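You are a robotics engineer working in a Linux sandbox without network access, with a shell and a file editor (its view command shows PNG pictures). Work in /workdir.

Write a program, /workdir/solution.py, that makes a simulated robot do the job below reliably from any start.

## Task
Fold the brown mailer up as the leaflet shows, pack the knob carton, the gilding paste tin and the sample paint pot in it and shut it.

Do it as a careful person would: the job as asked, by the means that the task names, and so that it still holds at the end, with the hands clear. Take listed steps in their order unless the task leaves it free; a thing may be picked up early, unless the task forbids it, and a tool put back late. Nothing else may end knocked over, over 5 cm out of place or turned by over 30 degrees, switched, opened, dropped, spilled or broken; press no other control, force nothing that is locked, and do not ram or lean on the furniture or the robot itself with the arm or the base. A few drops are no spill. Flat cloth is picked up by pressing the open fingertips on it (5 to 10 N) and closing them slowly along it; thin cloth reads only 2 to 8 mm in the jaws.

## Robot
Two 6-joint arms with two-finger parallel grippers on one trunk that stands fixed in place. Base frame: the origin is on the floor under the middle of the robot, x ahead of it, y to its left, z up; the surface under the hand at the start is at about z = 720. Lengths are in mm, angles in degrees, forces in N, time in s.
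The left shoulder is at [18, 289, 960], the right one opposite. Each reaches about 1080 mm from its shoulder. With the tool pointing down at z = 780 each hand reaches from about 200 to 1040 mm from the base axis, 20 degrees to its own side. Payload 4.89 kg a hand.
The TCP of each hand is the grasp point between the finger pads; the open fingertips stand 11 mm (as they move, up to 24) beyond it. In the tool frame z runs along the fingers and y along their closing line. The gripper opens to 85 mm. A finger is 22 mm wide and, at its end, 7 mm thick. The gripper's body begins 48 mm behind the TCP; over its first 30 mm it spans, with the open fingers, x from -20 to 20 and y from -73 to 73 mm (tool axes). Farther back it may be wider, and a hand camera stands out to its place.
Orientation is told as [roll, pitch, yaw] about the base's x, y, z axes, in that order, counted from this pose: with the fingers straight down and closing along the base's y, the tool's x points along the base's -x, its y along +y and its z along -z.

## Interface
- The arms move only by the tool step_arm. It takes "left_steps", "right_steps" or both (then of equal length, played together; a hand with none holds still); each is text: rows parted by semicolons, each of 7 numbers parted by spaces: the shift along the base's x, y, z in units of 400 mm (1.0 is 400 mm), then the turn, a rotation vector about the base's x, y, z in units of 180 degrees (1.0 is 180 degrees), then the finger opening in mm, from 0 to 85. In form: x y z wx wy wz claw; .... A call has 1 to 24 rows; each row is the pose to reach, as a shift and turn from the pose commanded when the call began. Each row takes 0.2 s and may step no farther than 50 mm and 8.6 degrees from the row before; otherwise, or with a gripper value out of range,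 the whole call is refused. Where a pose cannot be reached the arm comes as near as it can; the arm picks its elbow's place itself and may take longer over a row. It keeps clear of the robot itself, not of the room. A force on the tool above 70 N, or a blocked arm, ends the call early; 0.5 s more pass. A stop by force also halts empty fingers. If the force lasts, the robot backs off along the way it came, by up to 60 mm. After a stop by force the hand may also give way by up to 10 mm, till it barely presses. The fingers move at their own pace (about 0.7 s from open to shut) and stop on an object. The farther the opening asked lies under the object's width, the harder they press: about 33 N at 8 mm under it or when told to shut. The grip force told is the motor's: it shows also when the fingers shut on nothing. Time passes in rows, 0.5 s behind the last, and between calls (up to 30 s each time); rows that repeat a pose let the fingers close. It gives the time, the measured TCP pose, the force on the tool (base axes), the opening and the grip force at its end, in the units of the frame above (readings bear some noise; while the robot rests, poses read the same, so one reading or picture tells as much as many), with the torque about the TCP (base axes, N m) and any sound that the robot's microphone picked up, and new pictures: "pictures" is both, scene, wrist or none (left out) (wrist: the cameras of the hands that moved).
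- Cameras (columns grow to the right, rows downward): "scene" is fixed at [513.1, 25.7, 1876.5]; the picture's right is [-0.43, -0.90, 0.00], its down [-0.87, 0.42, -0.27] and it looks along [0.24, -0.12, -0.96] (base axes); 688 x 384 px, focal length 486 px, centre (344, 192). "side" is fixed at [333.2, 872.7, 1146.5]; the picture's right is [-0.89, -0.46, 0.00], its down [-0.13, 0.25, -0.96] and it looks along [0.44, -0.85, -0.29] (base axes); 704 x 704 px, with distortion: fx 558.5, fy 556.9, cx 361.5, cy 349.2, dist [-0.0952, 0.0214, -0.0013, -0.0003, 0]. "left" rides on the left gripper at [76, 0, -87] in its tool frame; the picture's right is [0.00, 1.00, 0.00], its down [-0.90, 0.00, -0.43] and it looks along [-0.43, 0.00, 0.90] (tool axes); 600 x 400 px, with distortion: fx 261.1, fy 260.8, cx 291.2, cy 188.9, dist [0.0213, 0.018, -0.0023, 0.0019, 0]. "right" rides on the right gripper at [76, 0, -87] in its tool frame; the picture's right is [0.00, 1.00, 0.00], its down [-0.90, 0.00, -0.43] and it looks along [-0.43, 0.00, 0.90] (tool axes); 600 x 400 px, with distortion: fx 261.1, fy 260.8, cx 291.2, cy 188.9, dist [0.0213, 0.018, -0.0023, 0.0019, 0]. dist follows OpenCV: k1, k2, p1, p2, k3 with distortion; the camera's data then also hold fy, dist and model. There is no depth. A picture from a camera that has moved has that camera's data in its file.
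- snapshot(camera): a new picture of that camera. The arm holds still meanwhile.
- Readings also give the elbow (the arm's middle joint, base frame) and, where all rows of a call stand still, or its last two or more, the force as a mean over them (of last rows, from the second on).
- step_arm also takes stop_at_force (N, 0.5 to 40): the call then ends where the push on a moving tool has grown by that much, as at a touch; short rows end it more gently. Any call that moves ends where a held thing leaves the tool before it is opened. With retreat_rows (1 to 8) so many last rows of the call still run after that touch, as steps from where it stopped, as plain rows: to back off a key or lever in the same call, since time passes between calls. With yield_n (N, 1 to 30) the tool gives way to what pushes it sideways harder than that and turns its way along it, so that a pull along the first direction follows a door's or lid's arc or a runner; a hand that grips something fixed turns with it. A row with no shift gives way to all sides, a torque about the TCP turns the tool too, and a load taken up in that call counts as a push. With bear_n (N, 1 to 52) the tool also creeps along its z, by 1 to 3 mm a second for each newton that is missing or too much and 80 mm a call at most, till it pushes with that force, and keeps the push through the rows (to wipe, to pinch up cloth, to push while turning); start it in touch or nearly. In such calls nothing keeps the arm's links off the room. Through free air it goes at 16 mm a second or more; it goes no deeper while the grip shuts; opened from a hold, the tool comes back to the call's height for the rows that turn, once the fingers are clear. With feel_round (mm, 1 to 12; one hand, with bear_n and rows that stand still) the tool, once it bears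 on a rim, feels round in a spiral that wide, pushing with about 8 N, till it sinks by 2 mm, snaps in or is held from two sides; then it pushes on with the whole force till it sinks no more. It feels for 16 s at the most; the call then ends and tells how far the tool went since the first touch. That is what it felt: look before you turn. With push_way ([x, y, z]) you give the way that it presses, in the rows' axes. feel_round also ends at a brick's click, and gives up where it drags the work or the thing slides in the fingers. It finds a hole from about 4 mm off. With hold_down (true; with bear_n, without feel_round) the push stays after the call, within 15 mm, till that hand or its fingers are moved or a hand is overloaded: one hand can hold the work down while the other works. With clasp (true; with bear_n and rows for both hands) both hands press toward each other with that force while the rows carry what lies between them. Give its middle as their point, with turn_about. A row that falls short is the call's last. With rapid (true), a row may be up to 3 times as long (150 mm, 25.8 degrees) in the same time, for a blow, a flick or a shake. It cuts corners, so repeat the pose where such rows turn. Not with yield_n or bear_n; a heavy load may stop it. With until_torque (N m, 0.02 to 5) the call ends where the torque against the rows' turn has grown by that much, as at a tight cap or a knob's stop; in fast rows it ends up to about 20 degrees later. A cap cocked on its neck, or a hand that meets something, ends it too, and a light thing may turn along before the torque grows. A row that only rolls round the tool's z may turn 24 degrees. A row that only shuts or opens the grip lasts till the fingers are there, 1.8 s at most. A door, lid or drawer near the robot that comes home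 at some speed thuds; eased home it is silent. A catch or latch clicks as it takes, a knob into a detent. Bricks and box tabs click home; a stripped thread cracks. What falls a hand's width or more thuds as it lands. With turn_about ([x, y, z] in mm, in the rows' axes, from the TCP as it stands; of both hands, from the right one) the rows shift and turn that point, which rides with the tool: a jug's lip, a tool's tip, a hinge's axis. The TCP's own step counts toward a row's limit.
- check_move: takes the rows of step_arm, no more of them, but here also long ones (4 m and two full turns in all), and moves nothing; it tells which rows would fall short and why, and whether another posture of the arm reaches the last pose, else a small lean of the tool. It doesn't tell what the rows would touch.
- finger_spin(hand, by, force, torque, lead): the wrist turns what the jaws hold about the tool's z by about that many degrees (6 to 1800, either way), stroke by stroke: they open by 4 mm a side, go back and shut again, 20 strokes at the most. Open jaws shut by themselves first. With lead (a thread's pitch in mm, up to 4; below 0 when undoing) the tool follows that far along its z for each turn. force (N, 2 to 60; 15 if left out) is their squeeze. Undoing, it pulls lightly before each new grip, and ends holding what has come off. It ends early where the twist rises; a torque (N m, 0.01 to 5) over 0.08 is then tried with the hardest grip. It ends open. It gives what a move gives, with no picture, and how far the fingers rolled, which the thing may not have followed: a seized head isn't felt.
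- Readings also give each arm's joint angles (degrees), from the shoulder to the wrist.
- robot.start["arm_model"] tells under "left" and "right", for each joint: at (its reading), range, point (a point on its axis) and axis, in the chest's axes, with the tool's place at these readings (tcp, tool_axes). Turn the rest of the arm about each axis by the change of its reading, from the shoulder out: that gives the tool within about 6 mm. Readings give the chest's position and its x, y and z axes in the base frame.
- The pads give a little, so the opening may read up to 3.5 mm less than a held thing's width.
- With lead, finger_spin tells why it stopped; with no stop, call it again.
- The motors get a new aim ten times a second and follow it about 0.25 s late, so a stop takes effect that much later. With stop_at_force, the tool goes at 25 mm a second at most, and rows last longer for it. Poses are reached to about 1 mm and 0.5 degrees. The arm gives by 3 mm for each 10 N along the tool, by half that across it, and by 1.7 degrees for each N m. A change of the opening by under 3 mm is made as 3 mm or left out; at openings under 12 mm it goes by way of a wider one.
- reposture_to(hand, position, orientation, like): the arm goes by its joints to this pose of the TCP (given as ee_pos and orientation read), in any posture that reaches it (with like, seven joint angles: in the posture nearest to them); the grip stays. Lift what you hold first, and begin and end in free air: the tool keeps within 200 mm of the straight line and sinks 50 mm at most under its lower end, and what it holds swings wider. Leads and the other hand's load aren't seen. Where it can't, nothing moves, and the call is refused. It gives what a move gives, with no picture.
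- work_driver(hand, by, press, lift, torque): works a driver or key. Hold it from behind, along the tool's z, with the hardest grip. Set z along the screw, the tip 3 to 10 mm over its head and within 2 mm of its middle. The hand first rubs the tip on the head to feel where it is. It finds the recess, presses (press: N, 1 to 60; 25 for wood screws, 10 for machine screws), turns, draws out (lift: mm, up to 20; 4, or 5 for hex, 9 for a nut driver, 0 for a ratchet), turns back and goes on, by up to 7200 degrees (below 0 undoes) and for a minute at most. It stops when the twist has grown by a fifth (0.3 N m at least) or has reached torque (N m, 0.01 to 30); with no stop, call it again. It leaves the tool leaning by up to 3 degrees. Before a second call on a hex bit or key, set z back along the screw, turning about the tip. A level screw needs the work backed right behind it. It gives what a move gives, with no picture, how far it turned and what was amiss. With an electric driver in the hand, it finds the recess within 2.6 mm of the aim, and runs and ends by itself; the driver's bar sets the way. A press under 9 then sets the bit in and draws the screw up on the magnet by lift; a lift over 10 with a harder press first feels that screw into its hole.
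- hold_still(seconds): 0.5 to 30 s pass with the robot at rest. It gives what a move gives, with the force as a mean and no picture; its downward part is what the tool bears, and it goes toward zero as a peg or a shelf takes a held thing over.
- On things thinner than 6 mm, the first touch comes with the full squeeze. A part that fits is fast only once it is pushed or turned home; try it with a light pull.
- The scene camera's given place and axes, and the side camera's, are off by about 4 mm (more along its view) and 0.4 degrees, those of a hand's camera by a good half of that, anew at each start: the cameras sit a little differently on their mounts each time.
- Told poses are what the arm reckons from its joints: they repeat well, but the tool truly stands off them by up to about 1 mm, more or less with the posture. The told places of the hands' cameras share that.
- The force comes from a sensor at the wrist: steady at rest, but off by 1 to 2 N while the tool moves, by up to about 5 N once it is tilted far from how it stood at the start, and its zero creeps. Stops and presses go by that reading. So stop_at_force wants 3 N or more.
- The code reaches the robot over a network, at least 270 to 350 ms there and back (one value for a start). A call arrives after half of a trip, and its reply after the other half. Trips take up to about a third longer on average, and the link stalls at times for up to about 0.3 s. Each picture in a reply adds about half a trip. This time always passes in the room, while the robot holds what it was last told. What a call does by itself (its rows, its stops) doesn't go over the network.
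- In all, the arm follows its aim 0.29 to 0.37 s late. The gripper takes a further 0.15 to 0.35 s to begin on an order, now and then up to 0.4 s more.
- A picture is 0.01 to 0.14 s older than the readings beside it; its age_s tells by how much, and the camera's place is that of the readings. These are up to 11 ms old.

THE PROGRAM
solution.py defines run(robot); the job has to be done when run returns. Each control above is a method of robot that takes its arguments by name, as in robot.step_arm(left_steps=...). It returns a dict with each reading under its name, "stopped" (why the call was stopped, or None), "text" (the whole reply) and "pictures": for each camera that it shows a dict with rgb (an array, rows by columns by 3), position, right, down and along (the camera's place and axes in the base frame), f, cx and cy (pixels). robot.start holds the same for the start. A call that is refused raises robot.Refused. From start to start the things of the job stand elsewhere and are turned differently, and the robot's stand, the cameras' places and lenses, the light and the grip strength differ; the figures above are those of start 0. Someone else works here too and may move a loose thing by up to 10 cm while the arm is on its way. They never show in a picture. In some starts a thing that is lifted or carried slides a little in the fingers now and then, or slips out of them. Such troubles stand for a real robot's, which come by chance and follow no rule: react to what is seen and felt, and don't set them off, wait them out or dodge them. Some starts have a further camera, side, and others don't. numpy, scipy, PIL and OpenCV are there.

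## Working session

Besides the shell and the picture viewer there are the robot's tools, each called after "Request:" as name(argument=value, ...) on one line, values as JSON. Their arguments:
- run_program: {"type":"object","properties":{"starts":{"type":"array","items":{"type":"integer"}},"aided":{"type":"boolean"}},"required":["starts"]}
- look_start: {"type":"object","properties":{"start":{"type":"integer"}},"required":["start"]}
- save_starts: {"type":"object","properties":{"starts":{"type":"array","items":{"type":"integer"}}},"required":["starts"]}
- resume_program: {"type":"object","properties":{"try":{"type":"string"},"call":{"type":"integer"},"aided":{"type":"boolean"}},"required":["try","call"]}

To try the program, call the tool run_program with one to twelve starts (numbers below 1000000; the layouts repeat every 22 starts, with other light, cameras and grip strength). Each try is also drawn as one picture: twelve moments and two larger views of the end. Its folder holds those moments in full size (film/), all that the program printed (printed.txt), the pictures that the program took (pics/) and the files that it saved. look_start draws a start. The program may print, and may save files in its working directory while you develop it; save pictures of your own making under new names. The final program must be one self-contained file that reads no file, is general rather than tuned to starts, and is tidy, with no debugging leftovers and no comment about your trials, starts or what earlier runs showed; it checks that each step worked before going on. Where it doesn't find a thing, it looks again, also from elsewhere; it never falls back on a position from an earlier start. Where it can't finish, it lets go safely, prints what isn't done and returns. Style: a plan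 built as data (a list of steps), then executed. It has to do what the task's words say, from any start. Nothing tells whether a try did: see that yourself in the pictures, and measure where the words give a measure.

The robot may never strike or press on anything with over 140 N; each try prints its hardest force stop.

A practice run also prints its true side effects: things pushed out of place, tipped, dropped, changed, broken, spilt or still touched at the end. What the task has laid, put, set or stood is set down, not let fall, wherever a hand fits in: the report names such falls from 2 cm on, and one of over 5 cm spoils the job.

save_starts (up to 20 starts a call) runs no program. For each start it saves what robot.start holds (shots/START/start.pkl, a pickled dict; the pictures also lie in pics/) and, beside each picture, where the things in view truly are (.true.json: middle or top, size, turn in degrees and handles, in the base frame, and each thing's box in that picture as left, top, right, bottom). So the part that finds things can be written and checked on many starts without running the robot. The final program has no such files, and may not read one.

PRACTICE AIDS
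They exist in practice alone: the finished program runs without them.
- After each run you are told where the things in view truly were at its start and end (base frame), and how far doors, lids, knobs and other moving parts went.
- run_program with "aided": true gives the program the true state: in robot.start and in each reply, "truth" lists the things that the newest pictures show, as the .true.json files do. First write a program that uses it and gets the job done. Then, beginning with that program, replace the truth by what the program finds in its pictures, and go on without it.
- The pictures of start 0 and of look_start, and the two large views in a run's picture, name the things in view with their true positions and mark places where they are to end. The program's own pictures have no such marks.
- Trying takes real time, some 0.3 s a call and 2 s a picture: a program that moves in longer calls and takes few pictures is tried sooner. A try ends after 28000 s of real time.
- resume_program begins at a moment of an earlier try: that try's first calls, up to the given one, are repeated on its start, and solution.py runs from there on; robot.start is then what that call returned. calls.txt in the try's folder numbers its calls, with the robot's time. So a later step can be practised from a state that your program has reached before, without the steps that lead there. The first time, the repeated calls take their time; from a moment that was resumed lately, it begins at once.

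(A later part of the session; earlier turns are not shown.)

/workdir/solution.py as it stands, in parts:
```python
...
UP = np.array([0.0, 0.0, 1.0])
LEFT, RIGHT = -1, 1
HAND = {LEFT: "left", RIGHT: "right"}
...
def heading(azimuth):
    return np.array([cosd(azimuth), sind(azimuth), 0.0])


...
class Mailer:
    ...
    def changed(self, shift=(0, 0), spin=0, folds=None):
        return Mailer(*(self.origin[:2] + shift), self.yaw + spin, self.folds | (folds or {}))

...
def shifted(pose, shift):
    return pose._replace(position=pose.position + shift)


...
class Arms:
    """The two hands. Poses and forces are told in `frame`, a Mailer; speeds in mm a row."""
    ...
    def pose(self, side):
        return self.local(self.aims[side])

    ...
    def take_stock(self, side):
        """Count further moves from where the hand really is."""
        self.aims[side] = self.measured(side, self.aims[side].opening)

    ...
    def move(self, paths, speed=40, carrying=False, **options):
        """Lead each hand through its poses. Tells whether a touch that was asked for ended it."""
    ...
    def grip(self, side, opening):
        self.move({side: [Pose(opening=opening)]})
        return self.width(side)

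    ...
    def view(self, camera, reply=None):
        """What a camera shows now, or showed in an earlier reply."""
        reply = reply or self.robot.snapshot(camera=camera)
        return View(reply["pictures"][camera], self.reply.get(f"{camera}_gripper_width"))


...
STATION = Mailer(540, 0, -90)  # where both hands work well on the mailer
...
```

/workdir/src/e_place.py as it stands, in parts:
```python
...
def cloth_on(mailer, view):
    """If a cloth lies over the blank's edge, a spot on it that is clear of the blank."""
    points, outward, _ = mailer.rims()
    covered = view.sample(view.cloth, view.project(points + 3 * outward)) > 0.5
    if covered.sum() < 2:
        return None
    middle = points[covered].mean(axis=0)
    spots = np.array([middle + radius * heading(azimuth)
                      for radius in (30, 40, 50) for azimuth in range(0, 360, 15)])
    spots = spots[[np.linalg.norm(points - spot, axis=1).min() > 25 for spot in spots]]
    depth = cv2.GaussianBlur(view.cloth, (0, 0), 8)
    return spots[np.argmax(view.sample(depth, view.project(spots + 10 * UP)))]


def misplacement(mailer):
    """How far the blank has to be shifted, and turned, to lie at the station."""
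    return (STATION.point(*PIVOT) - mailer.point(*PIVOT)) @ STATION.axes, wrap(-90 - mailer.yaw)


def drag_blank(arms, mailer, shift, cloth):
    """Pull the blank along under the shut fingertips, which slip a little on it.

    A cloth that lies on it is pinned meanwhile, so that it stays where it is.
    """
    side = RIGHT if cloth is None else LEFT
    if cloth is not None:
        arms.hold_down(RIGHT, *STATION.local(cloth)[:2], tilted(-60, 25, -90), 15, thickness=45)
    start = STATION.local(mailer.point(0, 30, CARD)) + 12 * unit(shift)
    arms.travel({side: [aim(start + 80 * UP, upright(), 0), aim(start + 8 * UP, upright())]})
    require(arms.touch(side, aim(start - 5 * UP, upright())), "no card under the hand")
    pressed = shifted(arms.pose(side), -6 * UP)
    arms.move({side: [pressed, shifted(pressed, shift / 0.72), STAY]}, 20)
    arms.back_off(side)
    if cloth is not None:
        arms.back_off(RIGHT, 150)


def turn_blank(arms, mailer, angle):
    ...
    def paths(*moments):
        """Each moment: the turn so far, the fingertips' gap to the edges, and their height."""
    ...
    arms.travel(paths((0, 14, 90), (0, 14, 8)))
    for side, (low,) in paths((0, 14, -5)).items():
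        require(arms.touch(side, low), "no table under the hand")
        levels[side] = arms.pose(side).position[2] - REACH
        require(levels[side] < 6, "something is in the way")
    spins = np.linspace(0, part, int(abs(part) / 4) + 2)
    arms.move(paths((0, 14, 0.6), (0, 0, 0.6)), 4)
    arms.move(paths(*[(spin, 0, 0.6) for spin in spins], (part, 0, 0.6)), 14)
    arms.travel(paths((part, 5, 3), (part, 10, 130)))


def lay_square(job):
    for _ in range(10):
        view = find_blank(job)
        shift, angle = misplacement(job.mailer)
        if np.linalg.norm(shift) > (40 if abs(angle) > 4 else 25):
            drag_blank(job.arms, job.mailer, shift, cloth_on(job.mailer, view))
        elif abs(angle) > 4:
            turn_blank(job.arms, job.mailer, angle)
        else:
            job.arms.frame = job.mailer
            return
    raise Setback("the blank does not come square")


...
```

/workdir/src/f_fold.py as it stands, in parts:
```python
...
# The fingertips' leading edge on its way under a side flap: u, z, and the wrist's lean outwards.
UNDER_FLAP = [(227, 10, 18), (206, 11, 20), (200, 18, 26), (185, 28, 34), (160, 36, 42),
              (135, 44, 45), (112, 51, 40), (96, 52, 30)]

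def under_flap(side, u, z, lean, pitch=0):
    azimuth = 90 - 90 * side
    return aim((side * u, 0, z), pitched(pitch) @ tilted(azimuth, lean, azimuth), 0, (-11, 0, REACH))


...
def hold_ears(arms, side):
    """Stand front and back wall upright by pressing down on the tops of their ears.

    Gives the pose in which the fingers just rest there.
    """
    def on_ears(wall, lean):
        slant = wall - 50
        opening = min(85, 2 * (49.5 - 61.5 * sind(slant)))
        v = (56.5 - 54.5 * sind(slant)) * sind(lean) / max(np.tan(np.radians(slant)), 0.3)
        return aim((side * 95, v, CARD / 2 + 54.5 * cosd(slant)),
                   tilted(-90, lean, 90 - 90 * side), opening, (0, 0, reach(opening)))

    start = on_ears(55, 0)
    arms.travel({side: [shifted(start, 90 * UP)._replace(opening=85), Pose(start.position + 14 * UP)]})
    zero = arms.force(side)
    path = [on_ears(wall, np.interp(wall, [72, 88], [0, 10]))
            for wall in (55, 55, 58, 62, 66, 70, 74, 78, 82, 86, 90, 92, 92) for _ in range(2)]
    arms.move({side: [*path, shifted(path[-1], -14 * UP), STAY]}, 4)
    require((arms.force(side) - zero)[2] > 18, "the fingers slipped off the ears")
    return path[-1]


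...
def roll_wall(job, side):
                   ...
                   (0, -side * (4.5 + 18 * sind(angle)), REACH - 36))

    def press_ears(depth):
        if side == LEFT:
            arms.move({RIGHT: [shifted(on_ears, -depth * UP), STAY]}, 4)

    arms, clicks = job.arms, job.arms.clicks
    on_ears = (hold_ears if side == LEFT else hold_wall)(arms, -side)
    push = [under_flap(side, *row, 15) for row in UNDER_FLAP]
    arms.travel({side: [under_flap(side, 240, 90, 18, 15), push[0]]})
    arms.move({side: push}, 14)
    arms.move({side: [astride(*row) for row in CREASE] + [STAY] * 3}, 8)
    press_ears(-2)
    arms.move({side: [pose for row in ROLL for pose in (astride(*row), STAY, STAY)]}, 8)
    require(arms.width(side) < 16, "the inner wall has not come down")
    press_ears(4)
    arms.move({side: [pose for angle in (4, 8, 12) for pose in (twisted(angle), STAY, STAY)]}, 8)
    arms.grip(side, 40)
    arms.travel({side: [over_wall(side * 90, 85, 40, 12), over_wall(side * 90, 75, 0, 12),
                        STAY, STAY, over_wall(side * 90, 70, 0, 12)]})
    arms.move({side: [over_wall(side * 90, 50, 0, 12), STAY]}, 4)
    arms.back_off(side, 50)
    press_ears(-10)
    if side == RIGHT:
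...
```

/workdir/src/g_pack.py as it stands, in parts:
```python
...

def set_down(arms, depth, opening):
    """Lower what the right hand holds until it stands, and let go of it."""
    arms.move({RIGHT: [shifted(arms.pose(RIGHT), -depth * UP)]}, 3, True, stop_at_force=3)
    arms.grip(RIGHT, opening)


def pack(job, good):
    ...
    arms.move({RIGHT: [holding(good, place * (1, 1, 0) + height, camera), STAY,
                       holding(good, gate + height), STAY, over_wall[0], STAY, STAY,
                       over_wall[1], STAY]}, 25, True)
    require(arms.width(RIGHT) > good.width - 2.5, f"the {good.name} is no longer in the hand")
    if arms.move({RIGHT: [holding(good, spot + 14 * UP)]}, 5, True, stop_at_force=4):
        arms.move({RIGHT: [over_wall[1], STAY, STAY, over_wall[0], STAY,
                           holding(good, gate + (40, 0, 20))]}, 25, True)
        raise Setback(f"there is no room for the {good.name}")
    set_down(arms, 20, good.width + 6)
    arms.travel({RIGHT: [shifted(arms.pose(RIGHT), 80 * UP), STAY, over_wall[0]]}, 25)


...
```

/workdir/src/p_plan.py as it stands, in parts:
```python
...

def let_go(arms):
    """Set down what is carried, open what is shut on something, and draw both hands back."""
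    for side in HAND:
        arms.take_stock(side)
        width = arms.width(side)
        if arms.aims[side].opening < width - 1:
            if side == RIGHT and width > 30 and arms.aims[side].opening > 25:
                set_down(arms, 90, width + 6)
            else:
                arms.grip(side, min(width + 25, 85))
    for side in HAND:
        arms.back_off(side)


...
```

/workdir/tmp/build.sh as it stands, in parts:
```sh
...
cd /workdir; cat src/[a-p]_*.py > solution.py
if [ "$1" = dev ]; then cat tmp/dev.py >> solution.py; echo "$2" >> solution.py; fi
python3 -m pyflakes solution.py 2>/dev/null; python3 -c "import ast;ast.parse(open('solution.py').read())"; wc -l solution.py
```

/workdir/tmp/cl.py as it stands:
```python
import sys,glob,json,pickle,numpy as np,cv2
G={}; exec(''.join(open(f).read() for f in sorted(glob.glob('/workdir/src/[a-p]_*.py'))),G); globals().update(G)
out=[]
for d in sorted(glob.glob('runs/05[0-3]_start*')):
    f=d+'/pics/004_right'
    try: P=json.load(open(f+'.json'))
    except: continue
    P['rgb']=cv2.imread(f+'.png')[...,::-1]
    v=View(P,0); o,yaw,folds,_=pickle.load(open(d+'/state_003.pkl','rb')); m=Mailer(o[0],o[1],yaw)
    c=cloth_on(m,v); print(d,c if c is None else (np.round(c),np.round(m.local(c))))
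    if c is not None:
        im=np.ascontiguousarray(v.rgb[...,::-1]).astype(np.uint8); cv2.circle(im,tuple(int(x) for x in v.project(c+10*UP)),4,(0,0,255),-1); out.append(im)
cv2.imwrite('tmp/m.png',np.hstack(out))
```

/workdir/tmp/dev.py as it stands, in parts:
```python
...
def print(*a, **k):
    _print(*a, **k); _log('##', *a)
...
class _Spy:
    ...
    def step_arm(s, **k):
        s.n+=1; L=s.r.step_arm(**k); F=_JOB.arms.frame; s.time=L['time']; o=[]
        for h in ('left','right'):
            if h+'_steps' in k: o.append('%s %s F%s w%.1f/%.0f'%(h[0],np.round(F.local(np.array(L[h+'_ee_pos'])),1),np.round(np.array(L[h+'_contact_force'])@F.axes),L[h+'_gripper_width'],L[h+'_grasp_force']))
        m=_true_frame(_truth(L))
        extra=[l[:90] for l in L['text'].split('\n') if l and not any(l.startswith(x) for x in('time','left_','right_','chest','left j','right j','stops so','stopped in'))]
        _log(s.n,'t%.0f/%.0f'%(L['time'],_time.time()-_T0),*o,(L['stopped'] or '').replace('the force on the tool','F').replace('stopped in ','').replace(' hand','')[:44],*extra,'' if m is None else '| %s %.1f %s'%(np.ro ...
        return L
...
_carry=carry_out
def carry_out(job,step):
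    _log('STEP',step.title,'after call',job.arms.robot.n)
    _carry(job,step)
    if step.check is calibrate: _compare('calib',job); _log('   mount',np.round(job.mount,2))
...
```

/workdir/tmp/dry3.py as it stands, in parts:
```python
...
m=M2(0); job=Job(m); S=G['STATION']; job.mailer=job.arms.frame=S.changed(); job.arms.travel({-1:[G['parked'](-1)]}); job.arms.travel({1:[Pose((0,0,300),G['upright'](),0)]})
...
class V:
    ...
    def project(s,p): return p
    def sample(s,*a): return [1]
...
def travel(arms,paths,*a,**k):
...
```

```bash
cd /workdir && for s in 16 1; do cut -c1-150 runs/056_start$s/log.txt | head -22 | tail -17; done; python3 - <<'E'
import cv2,numpy as np,glob
fs=sorted(glob.glob('runs/056_start12/pics/*right.png'))[1:6]+['runs/056_start12/film/'+sorted(__import__('os').listdir('runs/056_start12/film'))[-1]]
print(fs)
ims=[cv2.resize(cv2.imread(f),(540,360)) for f in fs]
cv2.imwrite('tmp/m.png',np.vstack([np.hstack(ims[:3]),np.hstack(ims[3:])]))
E
```

```text
   LOOK find c3 [ 751.5 -121.6] -140.5 share 0.94 
   TRUE err [2.3 2. ] -0.08 
   CLOTH [ 990.04703695 -335.32808921  721.5       ]
4 t10/22 r [339.7 441.7  77.2] F[ 1.  0. -1.] w0.0/34  | [118.7 212. ] -50.3 
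5 t15/122 r [340.  441.9  34. ] F[1. 1. 2.] w0.0/35 row 18 (right): F changed by as much as was  | [118.7 212. ] -50.3 
6 t17/196 r [341.2 440.3  30.8] F[-1.  3. 13.] w0.0/35  | [118.7 212. ] -50.3 
7 t21/391 l [137.5 220.7  34.1] F[-0.  1.  1.] w0.0/35  | [118.6 212. ] -50.4 
8 t23/472 l [137.2 220.6  26. ] F[-0.  0.  0.] w0.0/34 row 5 (left): F changed by as much as was as | [118.6 212. ] -50.4 
9 t28/650 l [-77.5 -47.1  26. ] F[ 4.  5. 14.] w0.0/33  | [-39.2  15. ] -56.6 
10 t30/716 l [-79.1 -49.6  90. ] F[ 0. -0. -0.] w0.0/35  | [-39.8  14. ] -56.6 
11 t33/777 r [371.1 386.7 175.1] F[ 1.  1. -1.] w0.0/34  | [-39.8  14. ] -56.6 
12 t36/781 l [-299.6  -40.4  230. ] F[-0. -0. -0.] w0.0/35  | [-39.7  14. ] -56.6 
13 t38/785 r [155.9 209.8 330.2] F[0. 0. 0.] w0.0/35  | [-39.9  14. ] -56.7 
14 snapshot right
15 snapshot scene
   LOOK find c15 [554.8  37.1] -146.7 share 0.98 
   TRUE err [0.9 2.8] 0.04 
   LOOK find c3 [773.3 -71.4] -137.6 share 0.83 
   TRUE err [ 5.5 -4.2] 0.4 
   CLOTH [1008.041256   -289.57489107  721.5       ]
4 t10/24 r [294.2 459.4  77.5] F[-1. -0.  0.] w0.0/22  | [ 70.7 240.3] -48.1 
5 t15/127 r [294.4 459.5  33.8] F[-2. -1.  3.] w0.0/22 row 18 (right): F changed by as much as was  | [ 70.7 240.3] -48.1 
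6 t17/194 r [295.  458.4  31.9] F[-4.  2. 13.] w0.0/22  | [ 70.7 240.3] -48.1 
7 t21/377 l [ 88.7 241.7  35.1] F[ 0. -0.  0.] w0.0/22  | [ 70.8 240.2] -48.0 
8 t23/459 l [ 88.1 242.3  26.2] F[-1. -0. -0.] w0.0/22 row 5 (left): F changed by as much as was as | [ 70.8 240.4] -48.1 
9 t28/617 l [-55.4 -57.6  26.5] F[ 2.  6. 14.] w0.0/17  | [-36.   14.4] -56.1 
10 t30/677 l [-57.6 -61.2  90.2] F[-0. -0.  0.] w0.0/22  | [-37.   12.6] -56.1 
11 t32/727 r [325.5 405.4 176.9] F[-2. -0. -0.] w0.0/22  | [-37.   12.6] -56.1 
12 t35/731 l [-300.   -39.9  229.6] F[ 0.  0. -0.] w0.0/22  | [-37.   12.7] -56.0 
13 t38/735 r [104.7 233.2 329.7] F[-0.  0. -0.] w0.0/22  | [-37.   12.6] -56.1 
14 snapshot right
15 snapshot scene
   LOOK find c15 [548.5  36.3] -145.6 share 0.93 
   TRUE err [ 3.8 -1.7] 0.57 
['runs/056_start12/pics/004_right.png', 'runs/056_start12/pics/019_right.png', 'runs/056_start12/pics/035_right.png', 'runs/056_start12/pics/051_right.png', 'runs/056_start12/pics/066_right.png', 'runs/056_start12/film/11_236s.png']
```

View /workdir/tmp/m.png

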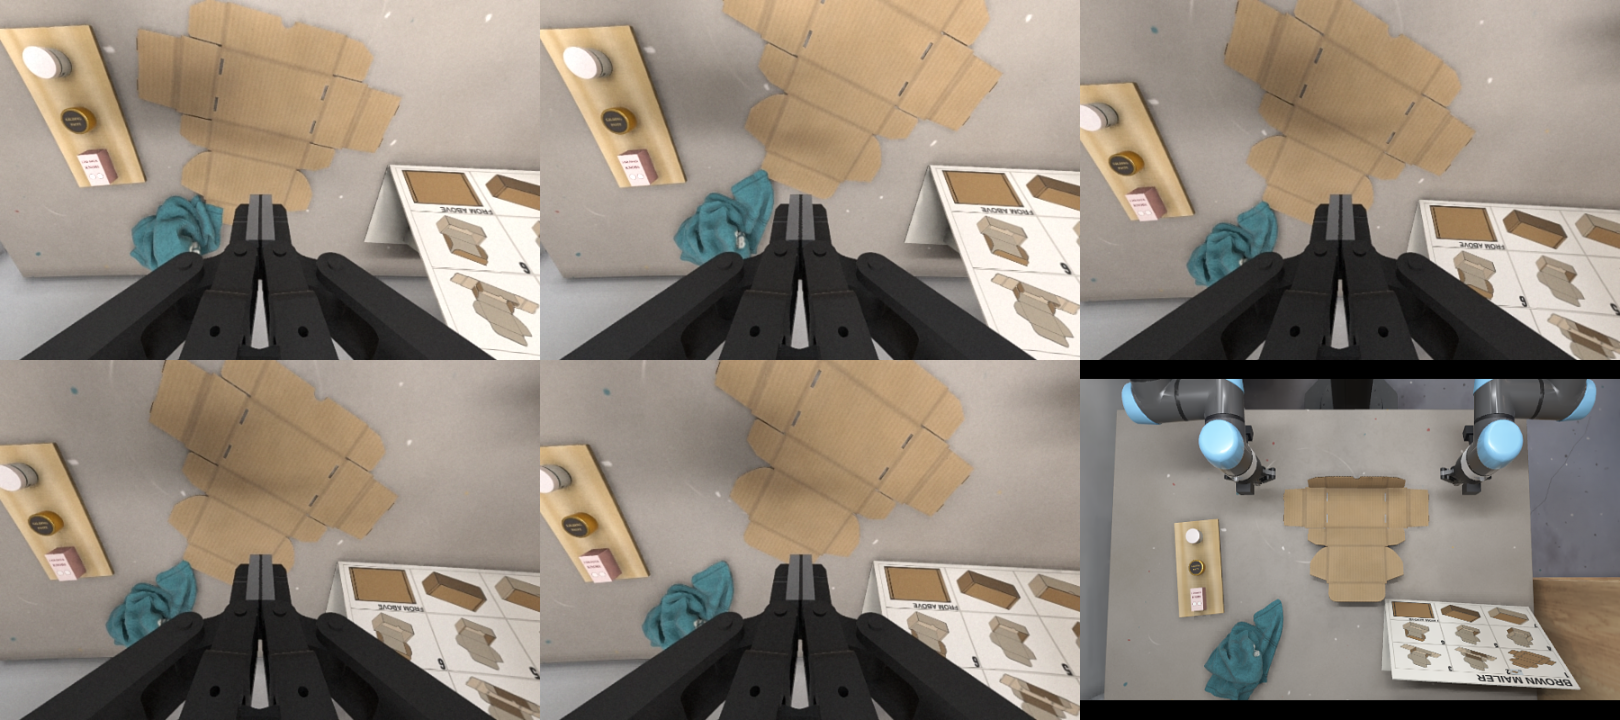

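```bash
cd /workdir && cat > tmp/uf.py <<'E'
import numpy as np
def d(a): return np.array([np.cos(np.radians(a)),np.sin(np.radians(a))])
def sim(path,row,liw):
    P=np.array(path,float); T=np.concatenate([np.linspace(a,b,15) for a,b in zip(P,P[1:])]); worst=0; out=[]; rest=row
    for k,(u,z,lean) in enumerate(T):
        e=np.array([u,z]); f=d(90-lean); n=d(-lean)   # n: into the finger
        def pen(r):
            h=np.array([93.3,1.5]); a=h+64.7*d(r)
            pts=np.vstack([h+np.outer(np.linspace(0,64.7,66),d(r))+1.5*d(r-90),a+np.outer(np.linspace(0,55.5,57),d(r+liw))+1.5*d(r+liw-90)])
            s=(pts-e)@f; t=(pts-e)@n; m=(s>0)&(t>0)&(t<60)
            return (s[m].max() if m.any() else None),np.linalg.norm(pts[m][0]-h) if m.any() else 0
        r=rest; last=(None,0)
        while r<110:
            p=pen(r)
            if p[0] is None: break
            last=p; r+=0.5
        if last[0] is not None:
            worst=max(worst,last[0])
            if k%15==14: out.append('%.0f°@r%.0f'%(r,last[1]))
    return worst,out
old=[(227,10,18),(206,11,20),(200,18,26),(185,28,34),(160,36,42),(135,44,45),(112,51,40),(96,52,30)]
new=[(227,10,18),(206,11,20),(200,22,30),(192,36,42),(170,48,48),(142,52,48),(112,52,40),(96,52,30)]
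new2=[(227,10,18),(206,11,20),(200,22,32),(190,34,45),(165,43,50),(138,48,50),(112,52,40),(96,52,30)]
for name,p in (('old',old),('new',new),('new2',new2)):
    print(name)
    for row,liw in ((0,15),(0,22),(5,22),(14,23),(25,15),(30,22),(48,22),(5,35),(10,8)):
        w,o=sim(p,row,liw); print('  ',row,liw,'worst %.0f'%w,*o)
E
python3 tmp/uf.py; cat tmp/dry3.py
```

```text
old
   0 15 worst 50 4°@r119 10°@r119 19°@r117 29°@r108 47°@r60
   0 22 worst 45 0°@r118 6°@r118 16°@r116 26°@r90 47°@r60
   5 22 worst 45 6°@r118 16°@r116 26°@r90 47°@r60
   14 23 worst 45 15°@r116 26°@r75 47°@r60 71°@r53
   25 15 worst 50 29°@r108 47°@r60 71°@r53 89°@r51
   30 22 worst 7 47°@r60 71°@r53 89°@r51
   48 22 worst 7 71°@r53 89°@r51
   5 35 worst 36 8°@r112 24°@r76 47°@r60
   10 8 worst 55 14°@r120 22°@r119 32°@r116 47°@r60
new
   0 15 worst 30 4°@r119 28°@r90
   0 22 worst 26 0°@r118 7°@r118 14°@r115 26°@r90 46°@r71
   5 22 worst 26 7°@r118 14°@r115 26°@r90 46°@r71
   14 23 worst 24 26°@r90 46°@r71 72°@r54
   25 15 worst 30 28°@r90 46°@r71 72°@r54 89°@r51
   30 22 worst 3 46°@r71 72°@r54 89°@r51
   48 22 worst 3 72°@r54 89°@r51
   5 35 worst 17 7°@r112 22°@r90 44°@r70
   10 8 worst 37 14°@r120 20°@r119 31°@r104 47°@r71
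new2
   0 15 worst 35 4°@r119 16°@r116 28°@r83 48°@r65
   0 22 worst 30 0°@r118 6°@r118 14°@r118 26°@r83 48°@r65
   5 22 worst 30 6°@r118 14°@r118 26°@r83 48°@r65
   14 23 worst 30 26°@r84 48°@r65 72°@r54
   25 15 worst 35 28°@r83 48°@r65 72°@r54 89°@r51
   30 22 worst 2 48°@r65 72°@r54 89°@r51
   48 22 worst 2 72°@r54 89°@r51
   5 35 worst 19 6°@r107 23°@r83 48°@r65
   10 8 worst 40 14°@r119 20°@r119 30°@r110 48°@r65
import sys; sys.path.insert(0,'tmp')
from dry2 import *
ab=lambda n:{'tuck':'tf'}.get(n,''.join(w[0] for w in n.replace('wing','lid wing').split()))
m=M2(0); job=Job(m); S=G['STATION']; job.mailer=job.arms.frame=S.changed(); job.arms.travel({-1:[G['parked'](-1)]}); job.arms.travel({1:[Pose((0,0,300),G['upright'](),0)]})
def look(job,expected=None,lookouts=G['FROM_ABOVE']):
    job.mailer=job.mailer.changed(folds=expected or {}); job.park(); job.arms.travel({1:[lookouts[0]]}); job.arms.travel({1:[G['parked'](1)]})
Job.look=look
class V:
    card=None
    def project(s,p): return p
    def sample(s,*a): return [1]
Job.view_from=lambda job,pose:(job.arms.travel({1:[pose]}),V())[1]
TR=truth(int(sys.argv[2]) if len(sys.argv)>2 else 0)
def top(view,top,floor,*a):
    t=TR[[g.name for g in G['GOODS'] if g.top==top][0]]; return G['Sighting'](1,np.array([*t['centre'][:2],729.]),t['yaw']+90)
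G['find_top']=top
class B: inv=staticmethod(lambda p:S.local(p))
tr=G['Arms'].travel
def travel(arms,paths,*a,**k):
    n0=len(m.log); tr(arms,paths,*a,**k); worst={}
    A={ab(n):v for n,v in job.mailer.folds.items()}
    for n,l in m.log[n0:]:
        for side in paths:
            (p,R),g,q=l[G['HAND'][side]]; Sp,H=panel.spheres(B,p,R,g)
            for k_,(d,i) in panel.dist(Sp,A).items():
                if d<4 and d<worst.get((side,k_),(99,))[0]: worst[side,k_]=(round(d),tuple(S.local(p).round()),tuple(H[i,:3].round()))
    if worst: print('   travel',m.n,{k:(v[0],[int(x) for x in v[1]],[int(x) for x in v[2]]) for k,v in worst.items()})
G['Arms'].travel=travel
for i,step in enumerate(G['PLAN'][1:],1):
    if i<int(sys.argv[1]):
        if step.check.__class__.__name__=='function': job.mailer=job.mailer.changed(folds=step.check.__closure__[0].cell_contents)
        continue
    print(step.title,'t=%.0f n=%d'%(m.t,m.n)); step.action(job); step.check(job)
print(m.t,m.n)
```

```bash
cd /workdir && python3 - <<'E'
p='src/f_fold.py'; s=open(p).read()
s=s.replace('''UNDER_FLAP = [(227, 10, 18), (206, 11, 20), (200, 18, 26), (185, 28, 34), (160, 36, 42),
              (135, 44, 45), (112, 51, 40), (96, 52, 30)]''','''UNDER_FLAP = [(227, 10, 18), (206, 11, 20), (200, 22, 30), (192, 36, 42), (170, 48, 48),
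              (142, 52, 48), (112, 52, 40), (96, 52, 30)]''')
s=s.replace('''    push = [under_flap(side, *row, 15) for row in UNDER_FLAP]
    arms.travel({side: [under_flap(side, 240, 90, 18, 15), push[0]]})''','''    push = [under_flap(side, *row, 15 * (row[0] < 120)) for row in UNDER_FLAP]
    arms.travel({side: [under_flap(side, 240, 90, 18), push[0]]})''')
s=s.replace("shifted(path[-1], -14 * UP)","shifted(path[-1], -18 * UP)").replace("press_ears(4)","press_ears(6)")
open(p,'w').write(s)

p='src/e_place.py'; s=open(p).read()
a=s.index('    spots = np.array([middle'); b=s.index('def misplacement')
s=s[:a]+'''    spots = np.array([middle + radius * heading(azimuth)
                      for radius in (22, 30, 40) for azimuth in range(0, 360, 15)])
    spots = spots[[np.linalg.norm(points - spot, axis=1).min() > 19 for spot in spots]]
    depth = view.sample(cv2.GaussianBlur(view.cloth, (0, 0), 5), view.project(spots + 10 * UP))
    return spots[np.argmax(depth - 0.01 * np.linalg.norm(spots - middle, axis=1))]


'''+s[b:]
s=s.replace("    pressed = shifted(arms.pose(side), -6 * UP)\n","    pressed = shifted(arms.pose(side), -UP * (6 if cloth is None else 14))\n")
s=s.replace('''    arms.travel(paths((part, 5, 3), (part, 10, 130)))
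''','''    arms.travel(paths((part, 5, 3), (part, 10, 130)))
''')
s=s.replace('''            drag_blank(job.arms, job.mailer, shift, cloth_on(job.mailer, view))
''','''            drag_blank(job.arms, job.mailer, shift, cloth_on(job.mailer, view))
            job.mailer = job.mailer.changed((STATION.axes @ shift)[:2])
''')
open(p,'w').write(s)

p='src/p_plan.py'; s=open(p).read()
a=s.index('def let_go'); b=s.index('def carry_out')
s=s[:a]+'''def release(arms, side):
    """Set down what the hand carries, and open it if it is shut on something."""
    arms.take_stock(side)
    width, opening = arms.width(side), arms.aims[side].opening
    if 25 < opening < width - 1:
        set_down(arms, side, 90, width + 6)
    elif opening < width - 1:
        arms.grip(side, min(width + 25, 85))


def let_go(arms):
    for action in (release, Arms.back_off):
        for side in HAND:
            try:
                action(arms, side)
            except (Setback, arms.robot.Refused) as trouble:
                print(f"  while letting go: {trouble}")


'''+s[b:]
open(p,'w').write(s)
p='src/g_pack.py'; s=open(p).read()
s=s.replace('''def set_down(arms, depth, opening):
    """Lower what the right hand holds until it stands, and let go of it."""
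    arms.move({RIGHT: [shifted(arms.pose(RIGHT), -depth * UP)]}, 3, True, stop_at_force=3)
    arms.grip(RIGHT, opening)''','''def set_down(arms, side, depth, opening):
    """Lower what the hand holds until it stands, and let go of it."""
    arms.move({side: [shifted(arms.pose(side), -depth * UP)]}, 3, True, stop_at_force=3)
    arms.grip(side, min(opening, 85))''').replace("set_down(arms, 20,","set_down(arms, RIGHT, 20,")
open(p,'w').write(s)
p='tmp/dev.py'; s=open(p).read()
s=s.replace("extra=[l[:90] for l","extra=[l[:170] for l")
open(p,'w').write(s)
E
python3 tmp/cl.py | grep -v None; python3 tmp/dry3.py 6 | grep -v "low': 71" | cut -c1-200 | tail; tmp/build.sh dev ""; python3 -c "import ast;ast.parse(open('/workdir/solution.py').read())"
```

```text
runs/051_start1 (array([1006., -260.,  722.]), array([-44., 296.,   1.]))
runs/053_start12 (array([ 908., -299.,  722.]), array([101., 268.,   2.]))
raise the left flap t=51 n=20
roll the left wall in t=96 n=38
roll the right wall in t=158 n=59
pack the knob carton t=206 n=78
pack the gilding paste tin t=242 n=92
pack the sample paint pot t=276 n=106
fold the lid's wings and tuck t=310 n=120
   travel 134 {(1, 'rlw'): (-2, [144, 58, 161], [8, 4, 21])}
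shut the lid t=367 n=140
406.70000000000016 153
1353 solution.py
```

Request:
run_program(starts=[100,101,102,103,105,106,107,108,109,110], aided=true)

```text
start 100: the program ran to its end; ended at 416 s after 152 calls; force stops 0; side effects: none; picture: runs/057_start100/film.png
truly, at the start (base frame, mm): brown mailer middle [672.0, -137.0, 722.0], turned -103.0 degrees; knob carton middle [791.0, -446.0, 743.0], turned 95.0 degrees; brown mailer inside top [675.0, -138.0, 723.0], turned -103.0 degrees; gilding paste tin middle [706.0, -453.0, 739.0], turned 95.0 degrees; sample paint pot middle [621.0, -461.0, 745.0], turned 95.0 degrees; brown mailer front wall middle [589.0, -117.0, 722.0], turned to 0.0 degrees (shut 90.0, open 0.0); brown mailer left front ear middle [616.0, -5.0, 722.0], turned to -0.0 degrees (shut 90.0, open 0.0); brown mailer left outer wall middle [700.0, -17.0, 722.0], turned to -0.0 degrees (shut 90.0, open 0.0); brown mailer left wall top middle [707.0, 14.0, 722.0], turned to -0.0 degrees (shut 90.0, open 0.0); brown mailer right front ear middle [563.0, -229.0, 722.0], turned to -0.0 degrees (shut 90.0, open 0.0); brown mailer left inner wall middle [715.0, 45.0, 722.0], turned to -0.0 degrees (shut 90.0, open 0.0); brown mailer right inner wall middle [629.0, -318.0, 722.0], turned to -0.0 degrees (shut 90.0, open 0.0); brown mailer right outer wall middle [643.0, -256.0, 722.0], turned to -0.0 degrees (shut 90.0, open 0.0); brown mailer back wall middle [755.0, -156.0, 722.0], turned to 0.3 degrees (shut 90.0, open 0.0); brown mailer left back ear middle [780.0, -44.0, 722.0], turned to -0.0 degrees (shut 90.0, open 0.0); brown mailer right wall top middle [636.0, -287.0, 722.0], turned to -0.0 degrees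 (shut 90.0, open 0.0)
truly, at the end (base frame, mm): brown mailer middle [542.0, -2.0, 721.0], turned -87.0 degrees; knob carton middle [791.0, -446.0, 743.0], turned 95.0 degrees; brown mailer inside top [546.0, -2.0, 723.0], turned -87.0 degrees; gilding paste tin middle [706.0, -453.0, 739.0], turned 95.0 degrees; sample paint pot middle [621.0, -461.0, 745.0], turned 95.0 degrees; brown mailer right inner wall middle [550.0, -176.0, 748.0], turned to 53.3 degrees (shut 90.0, open 0.0); brown mailer left inner wall middle [534.0, 184.0, 722.0], turned to 0.0 degrees (shut 90.0, open 0.0); brown mailer right lid wing middle [661.0, -100.0, 819.0], turned to 1.4 degrees (shut 90.0, open 0.0); brown mailer right wall top middle [549.0, -157.0, 725.0], turned to -1.5 degrees (shut 90.0, open 0.0); brown mailer left lid wing middle [653.0, 106.0, 819.0], turned to 0.3 degrees (shut 90.0, open 0.0); brown mailer right front ear middle [501.0, -96.0, 757.0], turned to 84.9 degrees (shut 90.0, open 0.0); brown mailer left front ear middle [493.0, 88.0, 757.0], turned to 85.4 degrees (shut 90.0, open 0.0); brown mailer left wall top middle [535.0, 153.0, 722.0], turned to 1.2 degrees (shut 90.0, open 0.0); brown mailer right back ear middle [596.0, -92.0, 758.0], turned to 83.9 degrees (shut 90.0, open 0.0); brown mailer right outer wall middle [548.0, -124.0, 723.0], turned to 2.9 degrees (shut 90.0, open 0.0); brown mailer left back ear middle [588.0, 92.0, 758.0], turned to 85.6 degrees (shut 90.0, open 0.0)
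truly, parts that move: brown mailer front wall turns from 90 (shut) to 0 (open) degrees: 0 at the start, 0 to 133 on the way, 66.1 at the end; brown mailer left front ear turns from 90 (shut) to 0 (open) degrees: -0 at the start, -0 to 163.6 on the way, 85.4 at the end; brown mailer left outer wall turns from 90 (shut) to 0 (open) degrees: -0 at the start, -0.1 to 1.7 on the way, 0 at the end; brown mailer left wall top turns from 90 (shut) to 0 (open) degrees: -0 at the start, -0 to 1.2 on the way, 1.2 at the end; brown mailer right front ear turns from 90 (shut) to 0 (open) degrees: -0 at the start, -0 to 164.3 on the way, 84.9 at the end; brown mailer left inner wall turns from 90 (shut) to 0 (open) degrees: -0 at the start, -0 to -0 on the way, 0 at the end; brown mailer right inner wall turns from 90 (shut) to 0 (open) degrees: -0 at the start, -0 to 69.1 on the way, 53.3 at the end; brown mailer right outer wall turns from 90 (shut) to 0 (open) degrees: -0 at the start, -0 to 5.4 on the way, 2.9 at the end
lay the blank square
fold the front wall up
start the back wall's crease
fold the back wall up
fold the right ears in
fold the left ears in
raise the right flap
  check failed: not folded far enough: right outer wall
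raise the right flap
  check failed: not folded far enough: right outer wall
raise the right flap
  check failed: not folded far enough: right outer wall
raise the right flap
  check failed: not folded far enough: right outer wall
Giving up (4 tries did not do it). Not done: raise the right flap; raise the left flap; roll the left wall in; roll the right wall in; pack the knob carton; pack the gilding paste tin; pack the sample paint pot; fold the lid's wings and tuck; shut the lid.
sim 416 real 861 calls 152

start 101: the program ran to its end; ended at 70 s after 54 calls; force stops 0; side effects: none; picture: runs/057_start101/film.png
truly, at the start (base frame, mm): brown mailer middle [748.0, -110.0, 721.0], turned -109.0 degrees; knob carton middle [753.0, -454.0, 743.0], turned 171.0 degrees; brown mailer inside top [752.0, -111.0, 723.0], turned -109.0 degrees; gilding paste tin middle [739.0, -538.0, 739.0], turned 171.0 degrees; sample paint pot middle [726.0, -622.0, 745.0], turned 171.0 degrees; brown mailer front wall middle [668.0, -82.0, 721.0], turned to 0.0 degrees (shut 90.0, open 0.0); brown mailer right front ear middle [631.0, -190.0, 721.0], turned to -0.0 degrees (shut 90.0, open 0.0); brown mailer left front ear middle [707.0, 26.0, 721.0], turned to -0.0 degrees (shut 90.0, open 0.0); brown mailer right outer wall middle [707.0, -226.0, 721.0], turned to -0.0 degrees (shut 90.0, open 0.0); brown mailer left outer wall middle [789.0, 5.0, 721.0], turned to -0.0 degrees (shut 90.0, open 0.0); brown mailer right wall top middle [697.0, -256.0, 721.0], turned to 0.0 degrees (shut 90.0, open 0.0); brown mailer left wall top middle [800.0, 36.0, 721.0], turned to 0.0 degrees (shut 90.0, open 0.0); brown mailer right inner wall middle [686.0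, -286.0, 721.0], turned to 0.0 degrees (shut 90.0, open 0.0); brown mailer left inner wall middle [810.0, 66.0, 721.0], turned to 0.0 degrees (shut 90.0, open 0.0); brown mailer back wall middle [829.0, -139.0, 721.0], turned to -0.0 degrees (shut 90.0, open 0.0)
truly, at the end (base frame, mm): brown mailer middle [748.0, -110.0, 721.0], turned -109.0 degrees; knob carton middle [753.0, -454.0, 743.0], turned 171.0 degrees; brown mailer inside top [752.0, -111.0, 723.0], turned -109.0 degrees; gilding paste tin middle [739.0, -538.0, 739.0], turned 171.0 degrees; sample paint pot middle [726.0, -622.0, 745.0], turned 171.0 degrees; brown mailer left back ear middle [866.0, -30.0, 721.0], turned to 0.0 degrees (shut 90.0, open 0.0); brown mailer back wall middle [829.0, -139.0, 721.0], turned to -0.0 degrees (shut 90.0, open 0.0); brown mailer left outer wall middle [789.0, 5.0, 721.0], turned to -0.0 degrees (shut 90.0, open 0.0); brown mailer left wall top middle [800.0, 36.0, 721.0], turned to 0.0 degrees (shut 90.0, open 0.0); brown mailer left lid wing middle [943.0, -70.0, 721.0], turned to 0.0 degrees (shut 90.0, open 0.0); brown mailer lid middle [908.0, -167.0, 721.0], turned to -0.0 degrees (shut 90.0, open 0.0); brown mailer left inner wall middle [810.0, 66.0, 721.0], turned to 0.0 degrees (shut 90.0, open 0.0); brown mailer left front ear middle [707.0, 26.0, 721.0], turned to -0.0 degrees (shut 90.0, open 0.0); brown mailer front wall middle [668.0, -82.0, 721.0], turned to 0.0 degrees (shut 90.0, open 0.0); brown mailer right back ear middle [789.0, -246.0, 721.0], turned to 0.0 degrees (shut 90.0, open 0.0); brown mailer right outer wall middle [707.0, -226.0, 721.0], turned to -0.0 degrees (shut 90.0, open 0.0)
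truly, parts that move: brown mailer front wall turns from 90 (shut) to 0 (open) degrees: 0 at the start, 0 to 0 on the way, 0 at the end; brown mailer right front ear turns from 90 (shut) to 0 (open) degrees: -0 at the start, -0 to -0 on the way, -0 at the end; brown mailer left front ear turns from 90 (shut) to 0 (open) degrees: -0 at the start, -0 to -0 on the way, -0 at the end; brown mailer right outer wall turns from 90 (shut) to 0 (open) degrees: -0 at the start, -0 to -0 on the way, -0 at the end; brown mailer left outer wall turns from 90 (shut) to 0 (open) degrees: -0 at the start, -0 to -0 on the way, -0 at the end; brown mailer right wall top turns from 90 (shut) to 0 (open) degrees: 0 at the start, 0 to 0 on the way, 0 at the end; brown mailer left wall top turns from 90 (shut) to 0 (open) degrees: 0 at the start, 0 to 0 on the way, 0 at the end; brown mailer right inner wall turns from 90 (shut) to 0 (open) degrees: 0 at the start, 0 to 0 on the way, 0 at the end
lay the blank square
  setback: the blank is not to be seen
  while letting go: a hand fell short of its way
  check failed: the blank does not lie square
lay the blank square
  setback: the blank is not to be seen
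  while letting go: a hand fell short of its way
  check failed: the blank does not lie square
lay the blank square
  setback: the blank is not to be seen
  while letting go: a hand fell short of its way
  check failed: the blank does not lie square
lay the blank square
  setback: the blank is not to be seen
  while letting go: a hand fell short of its way
  check failed: the blank does not lie square
Giving up (4 tries did not do it). Not done: lay the blank square; fold the front wall up; start the back wall's crease; fold the back wall up; fold the right ears in; fold the left ears in; raise the right flap; raise the left flap; roll the left wall in; roll the right wall in; pack the knob carton; pack the gilding paste tin; pack the sample paint pot; fold the lid's wings and tuck; shut the lid.
  while letting go: a hand fell short of its way
sim 70 real 68 calls 54

start 102: the program ran to its end; ended at 386 s after 146 calls; force stops 0; side effects: none; picture: runs/057_start102/film.png
truly, at the start (base frame, mm): brown mailer middle [703.0, -149.0, 721.0], turned -75.0 degrees; knob carton middle [825.0, -472.0, 743.0], turned 92.0 degrees; brown mailer inside top [707.0, -148.0, 723.0], turned -75.0 degrees; gilding paste tin middle [740.0, -474.0, 739.0], turned 92.0 degrees; sample paint pot middle [655.0, -476.0, 745.0], turned 92.0 degrees; brown mailer left front ear middle [592.0, -60.0, 721.0], turned to -0.0 degrees (shut 90.0, open 0.0); brown mailer left inner wall middle [655.0, 31.0, 721.0], turned to 0.0 degrees (shut 90.0, open 0.0); brown mailer left wall top middle [663.0, 1.0, 721.0], turned to 0.0 degrees (shut 90.0, open 0.0); brown mailer left outer wall middle [672.0, -31.0, 721.0], turned to -0.0 degrees (shut 90.0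, open 0.0); brown mailer front wall middle [621.0, -171.0, 721.0], turned to 0.0 degrees (shut 90.0, open 0.0); brown mailer left back ear middle [755.0, -16.0, 721.0], turned to 0.0 degrees (shut 90.0, open 0.0); brown mailer right front ear middle [651.0, -282.0, 721.0], turned to -0.0 degrees (shut 90.0, open 0.0); brown mailer back wall middle [786.0, -127.0, 721.0], turned to -0.0 degrees (shut 90.0, open 0.0); brown mailer left lid wing middle [841.0, -5.0, 721.0], turned to 0.0 degrees (shut 90.0, open 0.0)
truly, at the end (base frame, mm): brown mailer middle [533.0, 13.0, 721.0], turned -89.0 degrees; knob carton middle [825.0, -472.0, 743.0], turned 92.0 degrees; brown mailer inside top [537.0, 13.0, 723.0], turned -89.0 degrees; gilding paste tin middle [740.0, -474.0, 739.0], turned 92.0 degrees; sample paint pot middle [655.0, -476.0, 745.0], turned 92.0 degrees; brown mailer right inner wall middle [535.0, -162.0, 747.0], turned to 52.7 degrees (shut 90.0, open 0.0); brown mailer left inner wall middle [532.0, 199.0, 722.0], turned to 0.0 degrees (shut 90.0, open 0.0); brown mailer right lid wing middle [649.0, -89.0, 819.0], turned to 1.4 degrees (shut 90.0, open 0.0); brown mailer left lid wing middle [648.0, 117.0, 819.0], turned to 0.3 degrees (shut 90.0, open 0.0); brown mailer right wall top middle [535.0, -142.0, 724.0], turned to -1.6 degrees (shut 90.0, open 0.0); brown mailer left front ear middle [487.0, 105.0, 757.0], turned to 84.1 degrees (shut 90.0, open 0.0); brown mailer left wall top middle [532.0, 168.0, 722.0], turned to 1.0 degrees (shut 90.0, open 0.0); brown mailer right front ear middle [489.0, -80.0, 757.0], turned to 85.1 degrees (shut 90.0, open 0.0); brown mailer right back ear middle [584.0, -79.0, 758.0], turned to 84.3 degrees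 (shut 90.0, open 0.0); brown mailer right outer wall middle [535.0, -110.0, 723.0], turned to 2.5 degrees (shut 90.0, open 0.0); brown mailer left back ear middle [582.0, 105.0, 758.0], turned to 84.7 degrees (shut 90.0, open 0.0)
truly, parts that move: brown mailer left front ear turns from 90 (shut) to 0 (open) degrees: -0 at the start, -0 to 163.1 on the way, 84.1 at the end; brown mailer left inner wall turns from 90 (shut) to 0 (open) degrees: 0 at the start, 0 to 0 on the way, 0 at the end; brown mailer left wall top turns from 90 (shut) to 0 (open) degrees: 0 at the start, 0 to 1.1 on the way, 1 at the end; brown mailer left outer wall turns from 90 (shut) to 0 (open) degrees: -0 at the start, -0.1 to 1.3 on the way, 0 at the end; brown mailer front wall turns from 90 (shut) to 0 (open) degrees: 0 at the start, 0 to 131.7 on the way, 65.3 at the end; brown mailer left back ear turns from 90 (shut) to 0 (open) degrees: 0 at the start, -1.3 to 163.6 on the way, 84.7 at the end; brown mailer right front ear turns from 90 (shut) to 0 (open) degrees: -0 at the start, -0 to 164.4 on the way, 85.1 at the end; brown mailer back wall turns from 90 (shut) to 0 (open) degrees: -0 at the start, -0 to 64.8 on the way, 58.6 at the end
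lay the blank square
fold the front wall up
start the back wall's crease
fold the back wall up
fold the right ears in
fold the left ears in
raise the right flap
  check failed: not folded far enough: right outer wall
raise the right flap
  check failed: not folded far enough: right outer wall
raise the right flap
  check failed: not folded far enough: right outer wall
raise the right flap
  check failed: not folded far enough: right outer wall
Giving up (4 tries did not do it). Not done: raise the right flap; raise the left flap; roll the left wall in; roll the right wall in; pack the knob carton; pack the gilding paste tin; pack the sample paint pot; fold the lid's wings and tuck; shut the lid.
sim 386 real 493 calls 146

start 103: the program ran to its end; ended at 394 s after 147 calls; force stops 0; side effects: none; picture: runs/057_start103/film.png
truly, at the start (base frame, mm): brown mailer middle [709.0, -88.0, 721.0], turned -81.0 degrees; knob carton middle [822.0, -470.0, 743.0], turned 57.0 degrees; brown mailer inside top [713.0, -87.0, 723.0], turned -81.0 degrees; gilding paste tin middle [750.0, -424.0, 739.0], turned 57.0 degrees; sample paint pot middle [679.0, -377.0, 745.0], turned 57.0 degrees; brown mailer left wall top middle [685.0, 65.0, 721.0], turned to 0.0 degrees (shut 90.0, open 0.0); brown mailer left inner wall middle [681.0, 97.0, 721.0], turned to 0.0 degrees (shut 90.0, open 0.0); brown mailer left outer wall middle [690.0, 33.0, 721.0], turned to -0.0 degrees (shut 90.0, open 0.0); brown mailer left front ear middle [608.0, 13.0, 721.0], turned to -0.0 degrees (shut 90.0, open 0.0); brown mailer left back ear middle [775.0, 38.0, 721.0], turned to 0.0 degrees (shut 90.0, open 0.0); brown mailer front wall middle [624.0,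 -101.0, 721.0], turned to 0.0 degrees (shut 90.0, open 0.0); brown mailer back wall middle [793.0, -75.0, 721.0], turned to -0.0 degrees (shut 90.0, open 0.0); brown mailer left lid wing middle [862.0, 40.0, 721.0], turned to 0.0 degrees (shut 90.0, open 0.0); brown mailer lid middle [876.0, -62.0, 721.0], turned to -0.0 degrees (shut 90.0, open 0.0); brown mailer right front ear middle [643.0, -214.0, 721.0], turned to -0.0 degrees (shut 90.0, open 0.0); brown mailer right outer wall middle [727.0, -209.0, 721.0], turned to -0.0 degrees (shut 90.0, open 0.0)
truly, at the end (base frame, mm): brown mailer middle [565.0, -5.0, 721.0], turned -89.0 degrees; knob carton middle [822.0, -470.0, 743.0], turned 57.0 degrees; brown mailer inside top [569.0, -5.0, 723.0], turned -89.0 degrees; gilding paste tin middle [750.0, -424.0, 739.0], turned 57.0 degrees; sample paint pot middle [679.0, -377.0, 745.0], turned 57.0 degrees; brown mailer right inner wall middle [567.0, -180.0, 747.0], turned to 53.2 degrees (shut 90.0, open 0.0); brown mailer left inner wall middle [563.0, 181.0, 722.0], turned to 0.0 degrees (shut 90.0, open 0.0); brown mailer right wall top middle [566.0, -160.0, 724.0], turned to -1.6 degrees (shut 90.0, open 0.0); brown mailer right lid wing middle [682.0, -108.0, 819.0], turned to 1.4 degrees (shut 90.0, open 0.0); brown mailer right front ear middle [520.0, -98.0, 757.0], turned to 85.6 degrees (shut 90.0, open 0.0); brown mailer left lid wing middle [680.0, 99.0, 818.0], turned to 0.3 degrees (shut 90.0, open 0.0); brown mailer left wall top middle [563.0, 149.0, 722.0], turned to 1.2 degrees (shut 90.0, open 0.0); brown mailer left front ear middle [518.0, 87.0, 757.0], turned to 83.9 degrees (shut 90.0, open 0.0); brown mailer right outer wall middle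 [566.0, -128.0, 723.0], turned to 2.4 degrees (shut 90.0, open 0.0); brown mailer right back ear middle [616.0, -97.0, 758.0], turned to 84.4 degrees (shut 90.0, open 0.0); brown mailer left back ear middle [614.0, 87.0, 758.0], turned to 84.5 degrees (shut 90.0, open 0.0)
truly, parts that move: brown mailer left wall top turns from 90 (shut) to 0 (open) degrees: 0 at the start, 0 to 1.7 on the way, 1.2 at the end; brown mailer left inner wall turns from 90 (shut) to 0 (open) degrees: 0 at the start, 0 to 0 on the way, 0 at the end; brown mailer left outer wall turns from 90 (shut) to 0 (open) degrees: -0 at the start, -0.1 to 1.4 on the way, 0 at the end; brown mailer left front ear turns from 90 (shut) to 0 (open) degrees: -0 at the start, -0 to 162.9 on the way, 83.9 at the end; brown mailer left back ear turns from 90 (shut) to 0 (open) degrees: 0 at the start, -1.4 to 162.7 on the way, 84.5 at the end; brown mailer front wall turns from 90 (shut) to 0 (open) degrees: 0 at the start, 0 to 132.6 on the way, 65 at the end; brown mailer back wall turns from 90 (shut) to 0 (open) degrees: -0 at the start, -0 to 64.8 on the way, 57.8 at the end; brown mailer left lid wing turns from 90 (shut) to 0 (open) degrees: 0 at the start, 0 to 0.3 on the way, 0.3 at the end
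lay the blank square
fold the front wall up
start the back wall's crease
fold the back wall up
fold the right ears in
fold the left ears in
raise the right flap
  check failed: not folded far enough: right outer wall
raise the right flap
  check failed: not folded far enough: right outer wall
raise the right flap
  check failed: not folded far enough: right outer wall
raise the right flap
  check failed: not folded far enough: right outer wall
Giving up (4 tries did not do it). Not done: raise the right flap; raise the left flap; roll the left wall in; roll the right wall in; pack the knob carton; pack the gilding paste tin; pack the sample paint pot; fold the lid's wings and tuck; shut the lid.
sim 393 real 496 calls 147

start 105: the program ran to its end; ended at 425 s after 165 calls; force stops 0; side effects: none; picture: runs/057_start105/film.png
truly, at the start (base frame, mm): brown mailer middle [704.0, -192.0, 721.0], turned -4.0 degrees; knob carton middle [735.0, -437.0, 743.0], turned -180.0 degrees; brown mailer inside top [705.0, -188.0, 723.0], turned -4.0 degrees; gilding paste tin middle [736.0, -522.0, 739.0], turned -180.0 degrees; sample paint pot middle [736.0, -607.0, 745.0], turned -180.0 degrees; brown mailer left lid wing middle [612.0, -15.0, 721.0], turned to 0.0 degrees (shut 90.0, open 0.0); brown mailer left front ear middle [585.0, -269.0, 721.0], turned to -0.0 degrees (shut 90.0, open 0.0); brown mailer left back ear middle [595.0, -100.0, 721.0], turned to 0.0 degrees (shut 90.0, open 0.0); brown mailer lid middle [715.0, -22.0, 721.0], turned to -0.0 degrees (shut 90.0, open 0.0); brown mailer tuck flap middle [720.0, 58.0, 721.0], turned to -0.0 degrees (shut 90.0, open 0.0); order board middle [736.0, -522.0, 724.0], turned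 -180.0 degrees; brown mailer back wall middle [710.0, -106.0, 721.0], turned to -0.0 degrees (shut 90.0, open 0.0); brown mailer left wall top middle [550.0, -182.0, 721.0], turned to 0.0 degrees (shut 90.0, open 0.0); brown mailer left inner wall middle [518.0, -180.0, 721.0], turned to 0.0 degrees (shut 90.0, open 0.0); brown mailer left outer wall middle [582.0, -184.0, 721.0], turned to -0.0 degrees (shut 90.0, open 0.0); brown mailer front wall middle [699.0, -277.0, 721.0], turned to 0.0 degrees (shut 90.0, open 0.0)
truly, at the end (base frame, mm): brown mailer middle [543.0, 10.0, 721.0], turned -88.0 degrees; knob carton middle [735.0, -437.0, 743.0], turned -180.0 degrees; brown mailer inside top [547.0, 10.0, 723.0], turned -88.0 degrees; gilding paste tin middle [736.0, -522.0, 739.0], turned -180.0 degrees; sample paint pot middle [736.0, -607.0, 745.0], turned -180.0 degrees; brown mailer right inner wall middle [548.0, -164.0, 748.0], turned to 53.8 degrees (shut 90.0, open 0.0); brown mailer left inner wall middle [537.0, 197.0, 722.0], turned to 0.0 degrees (shut 90.0, open 0.0); brown mailer right wall top middle [548.0, -145.0, 725.0], turned to -1.5 degrees (shut 90.0, open 0.0); brown mailer right lid wing middle [662.0, -90.0, 819.0], turned to 1.4 degrees (shut 90.0, open 0.0); brown mailer left lid wing middle [655.0, 117.0, 819.0], turned to 0.3 degrees (shut 90.0, open 0.0); brown mailer right front ear middle [500.0, -84.0, 757.0], turned to 84.5 degrees (shut 90.0, open 0.0); brown mailer left front ear middle [494.0, 101.0, 757.0], turned to 84.6 degrees (shut 90.0, open 0.0); brown mailer left wall top middle [538.0, 165.0, 722.0], turned to 1.3 degrees (shut 90.0, open 0.0); brown mailer right outer wall middle [547.0, -112.0, 723.0], turned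 to 3.0 degrees (shut 90.0, open 0.0); brown mailer right back ear middle [596.0, -81.0, 758.0], turned to 83.4 degrees (shut 90.0, open 0.0); brown mailer left back ear middle [590.0, 104.0, 758.0], turned to 83.8 degrees (shut 90.0, open 0.0)
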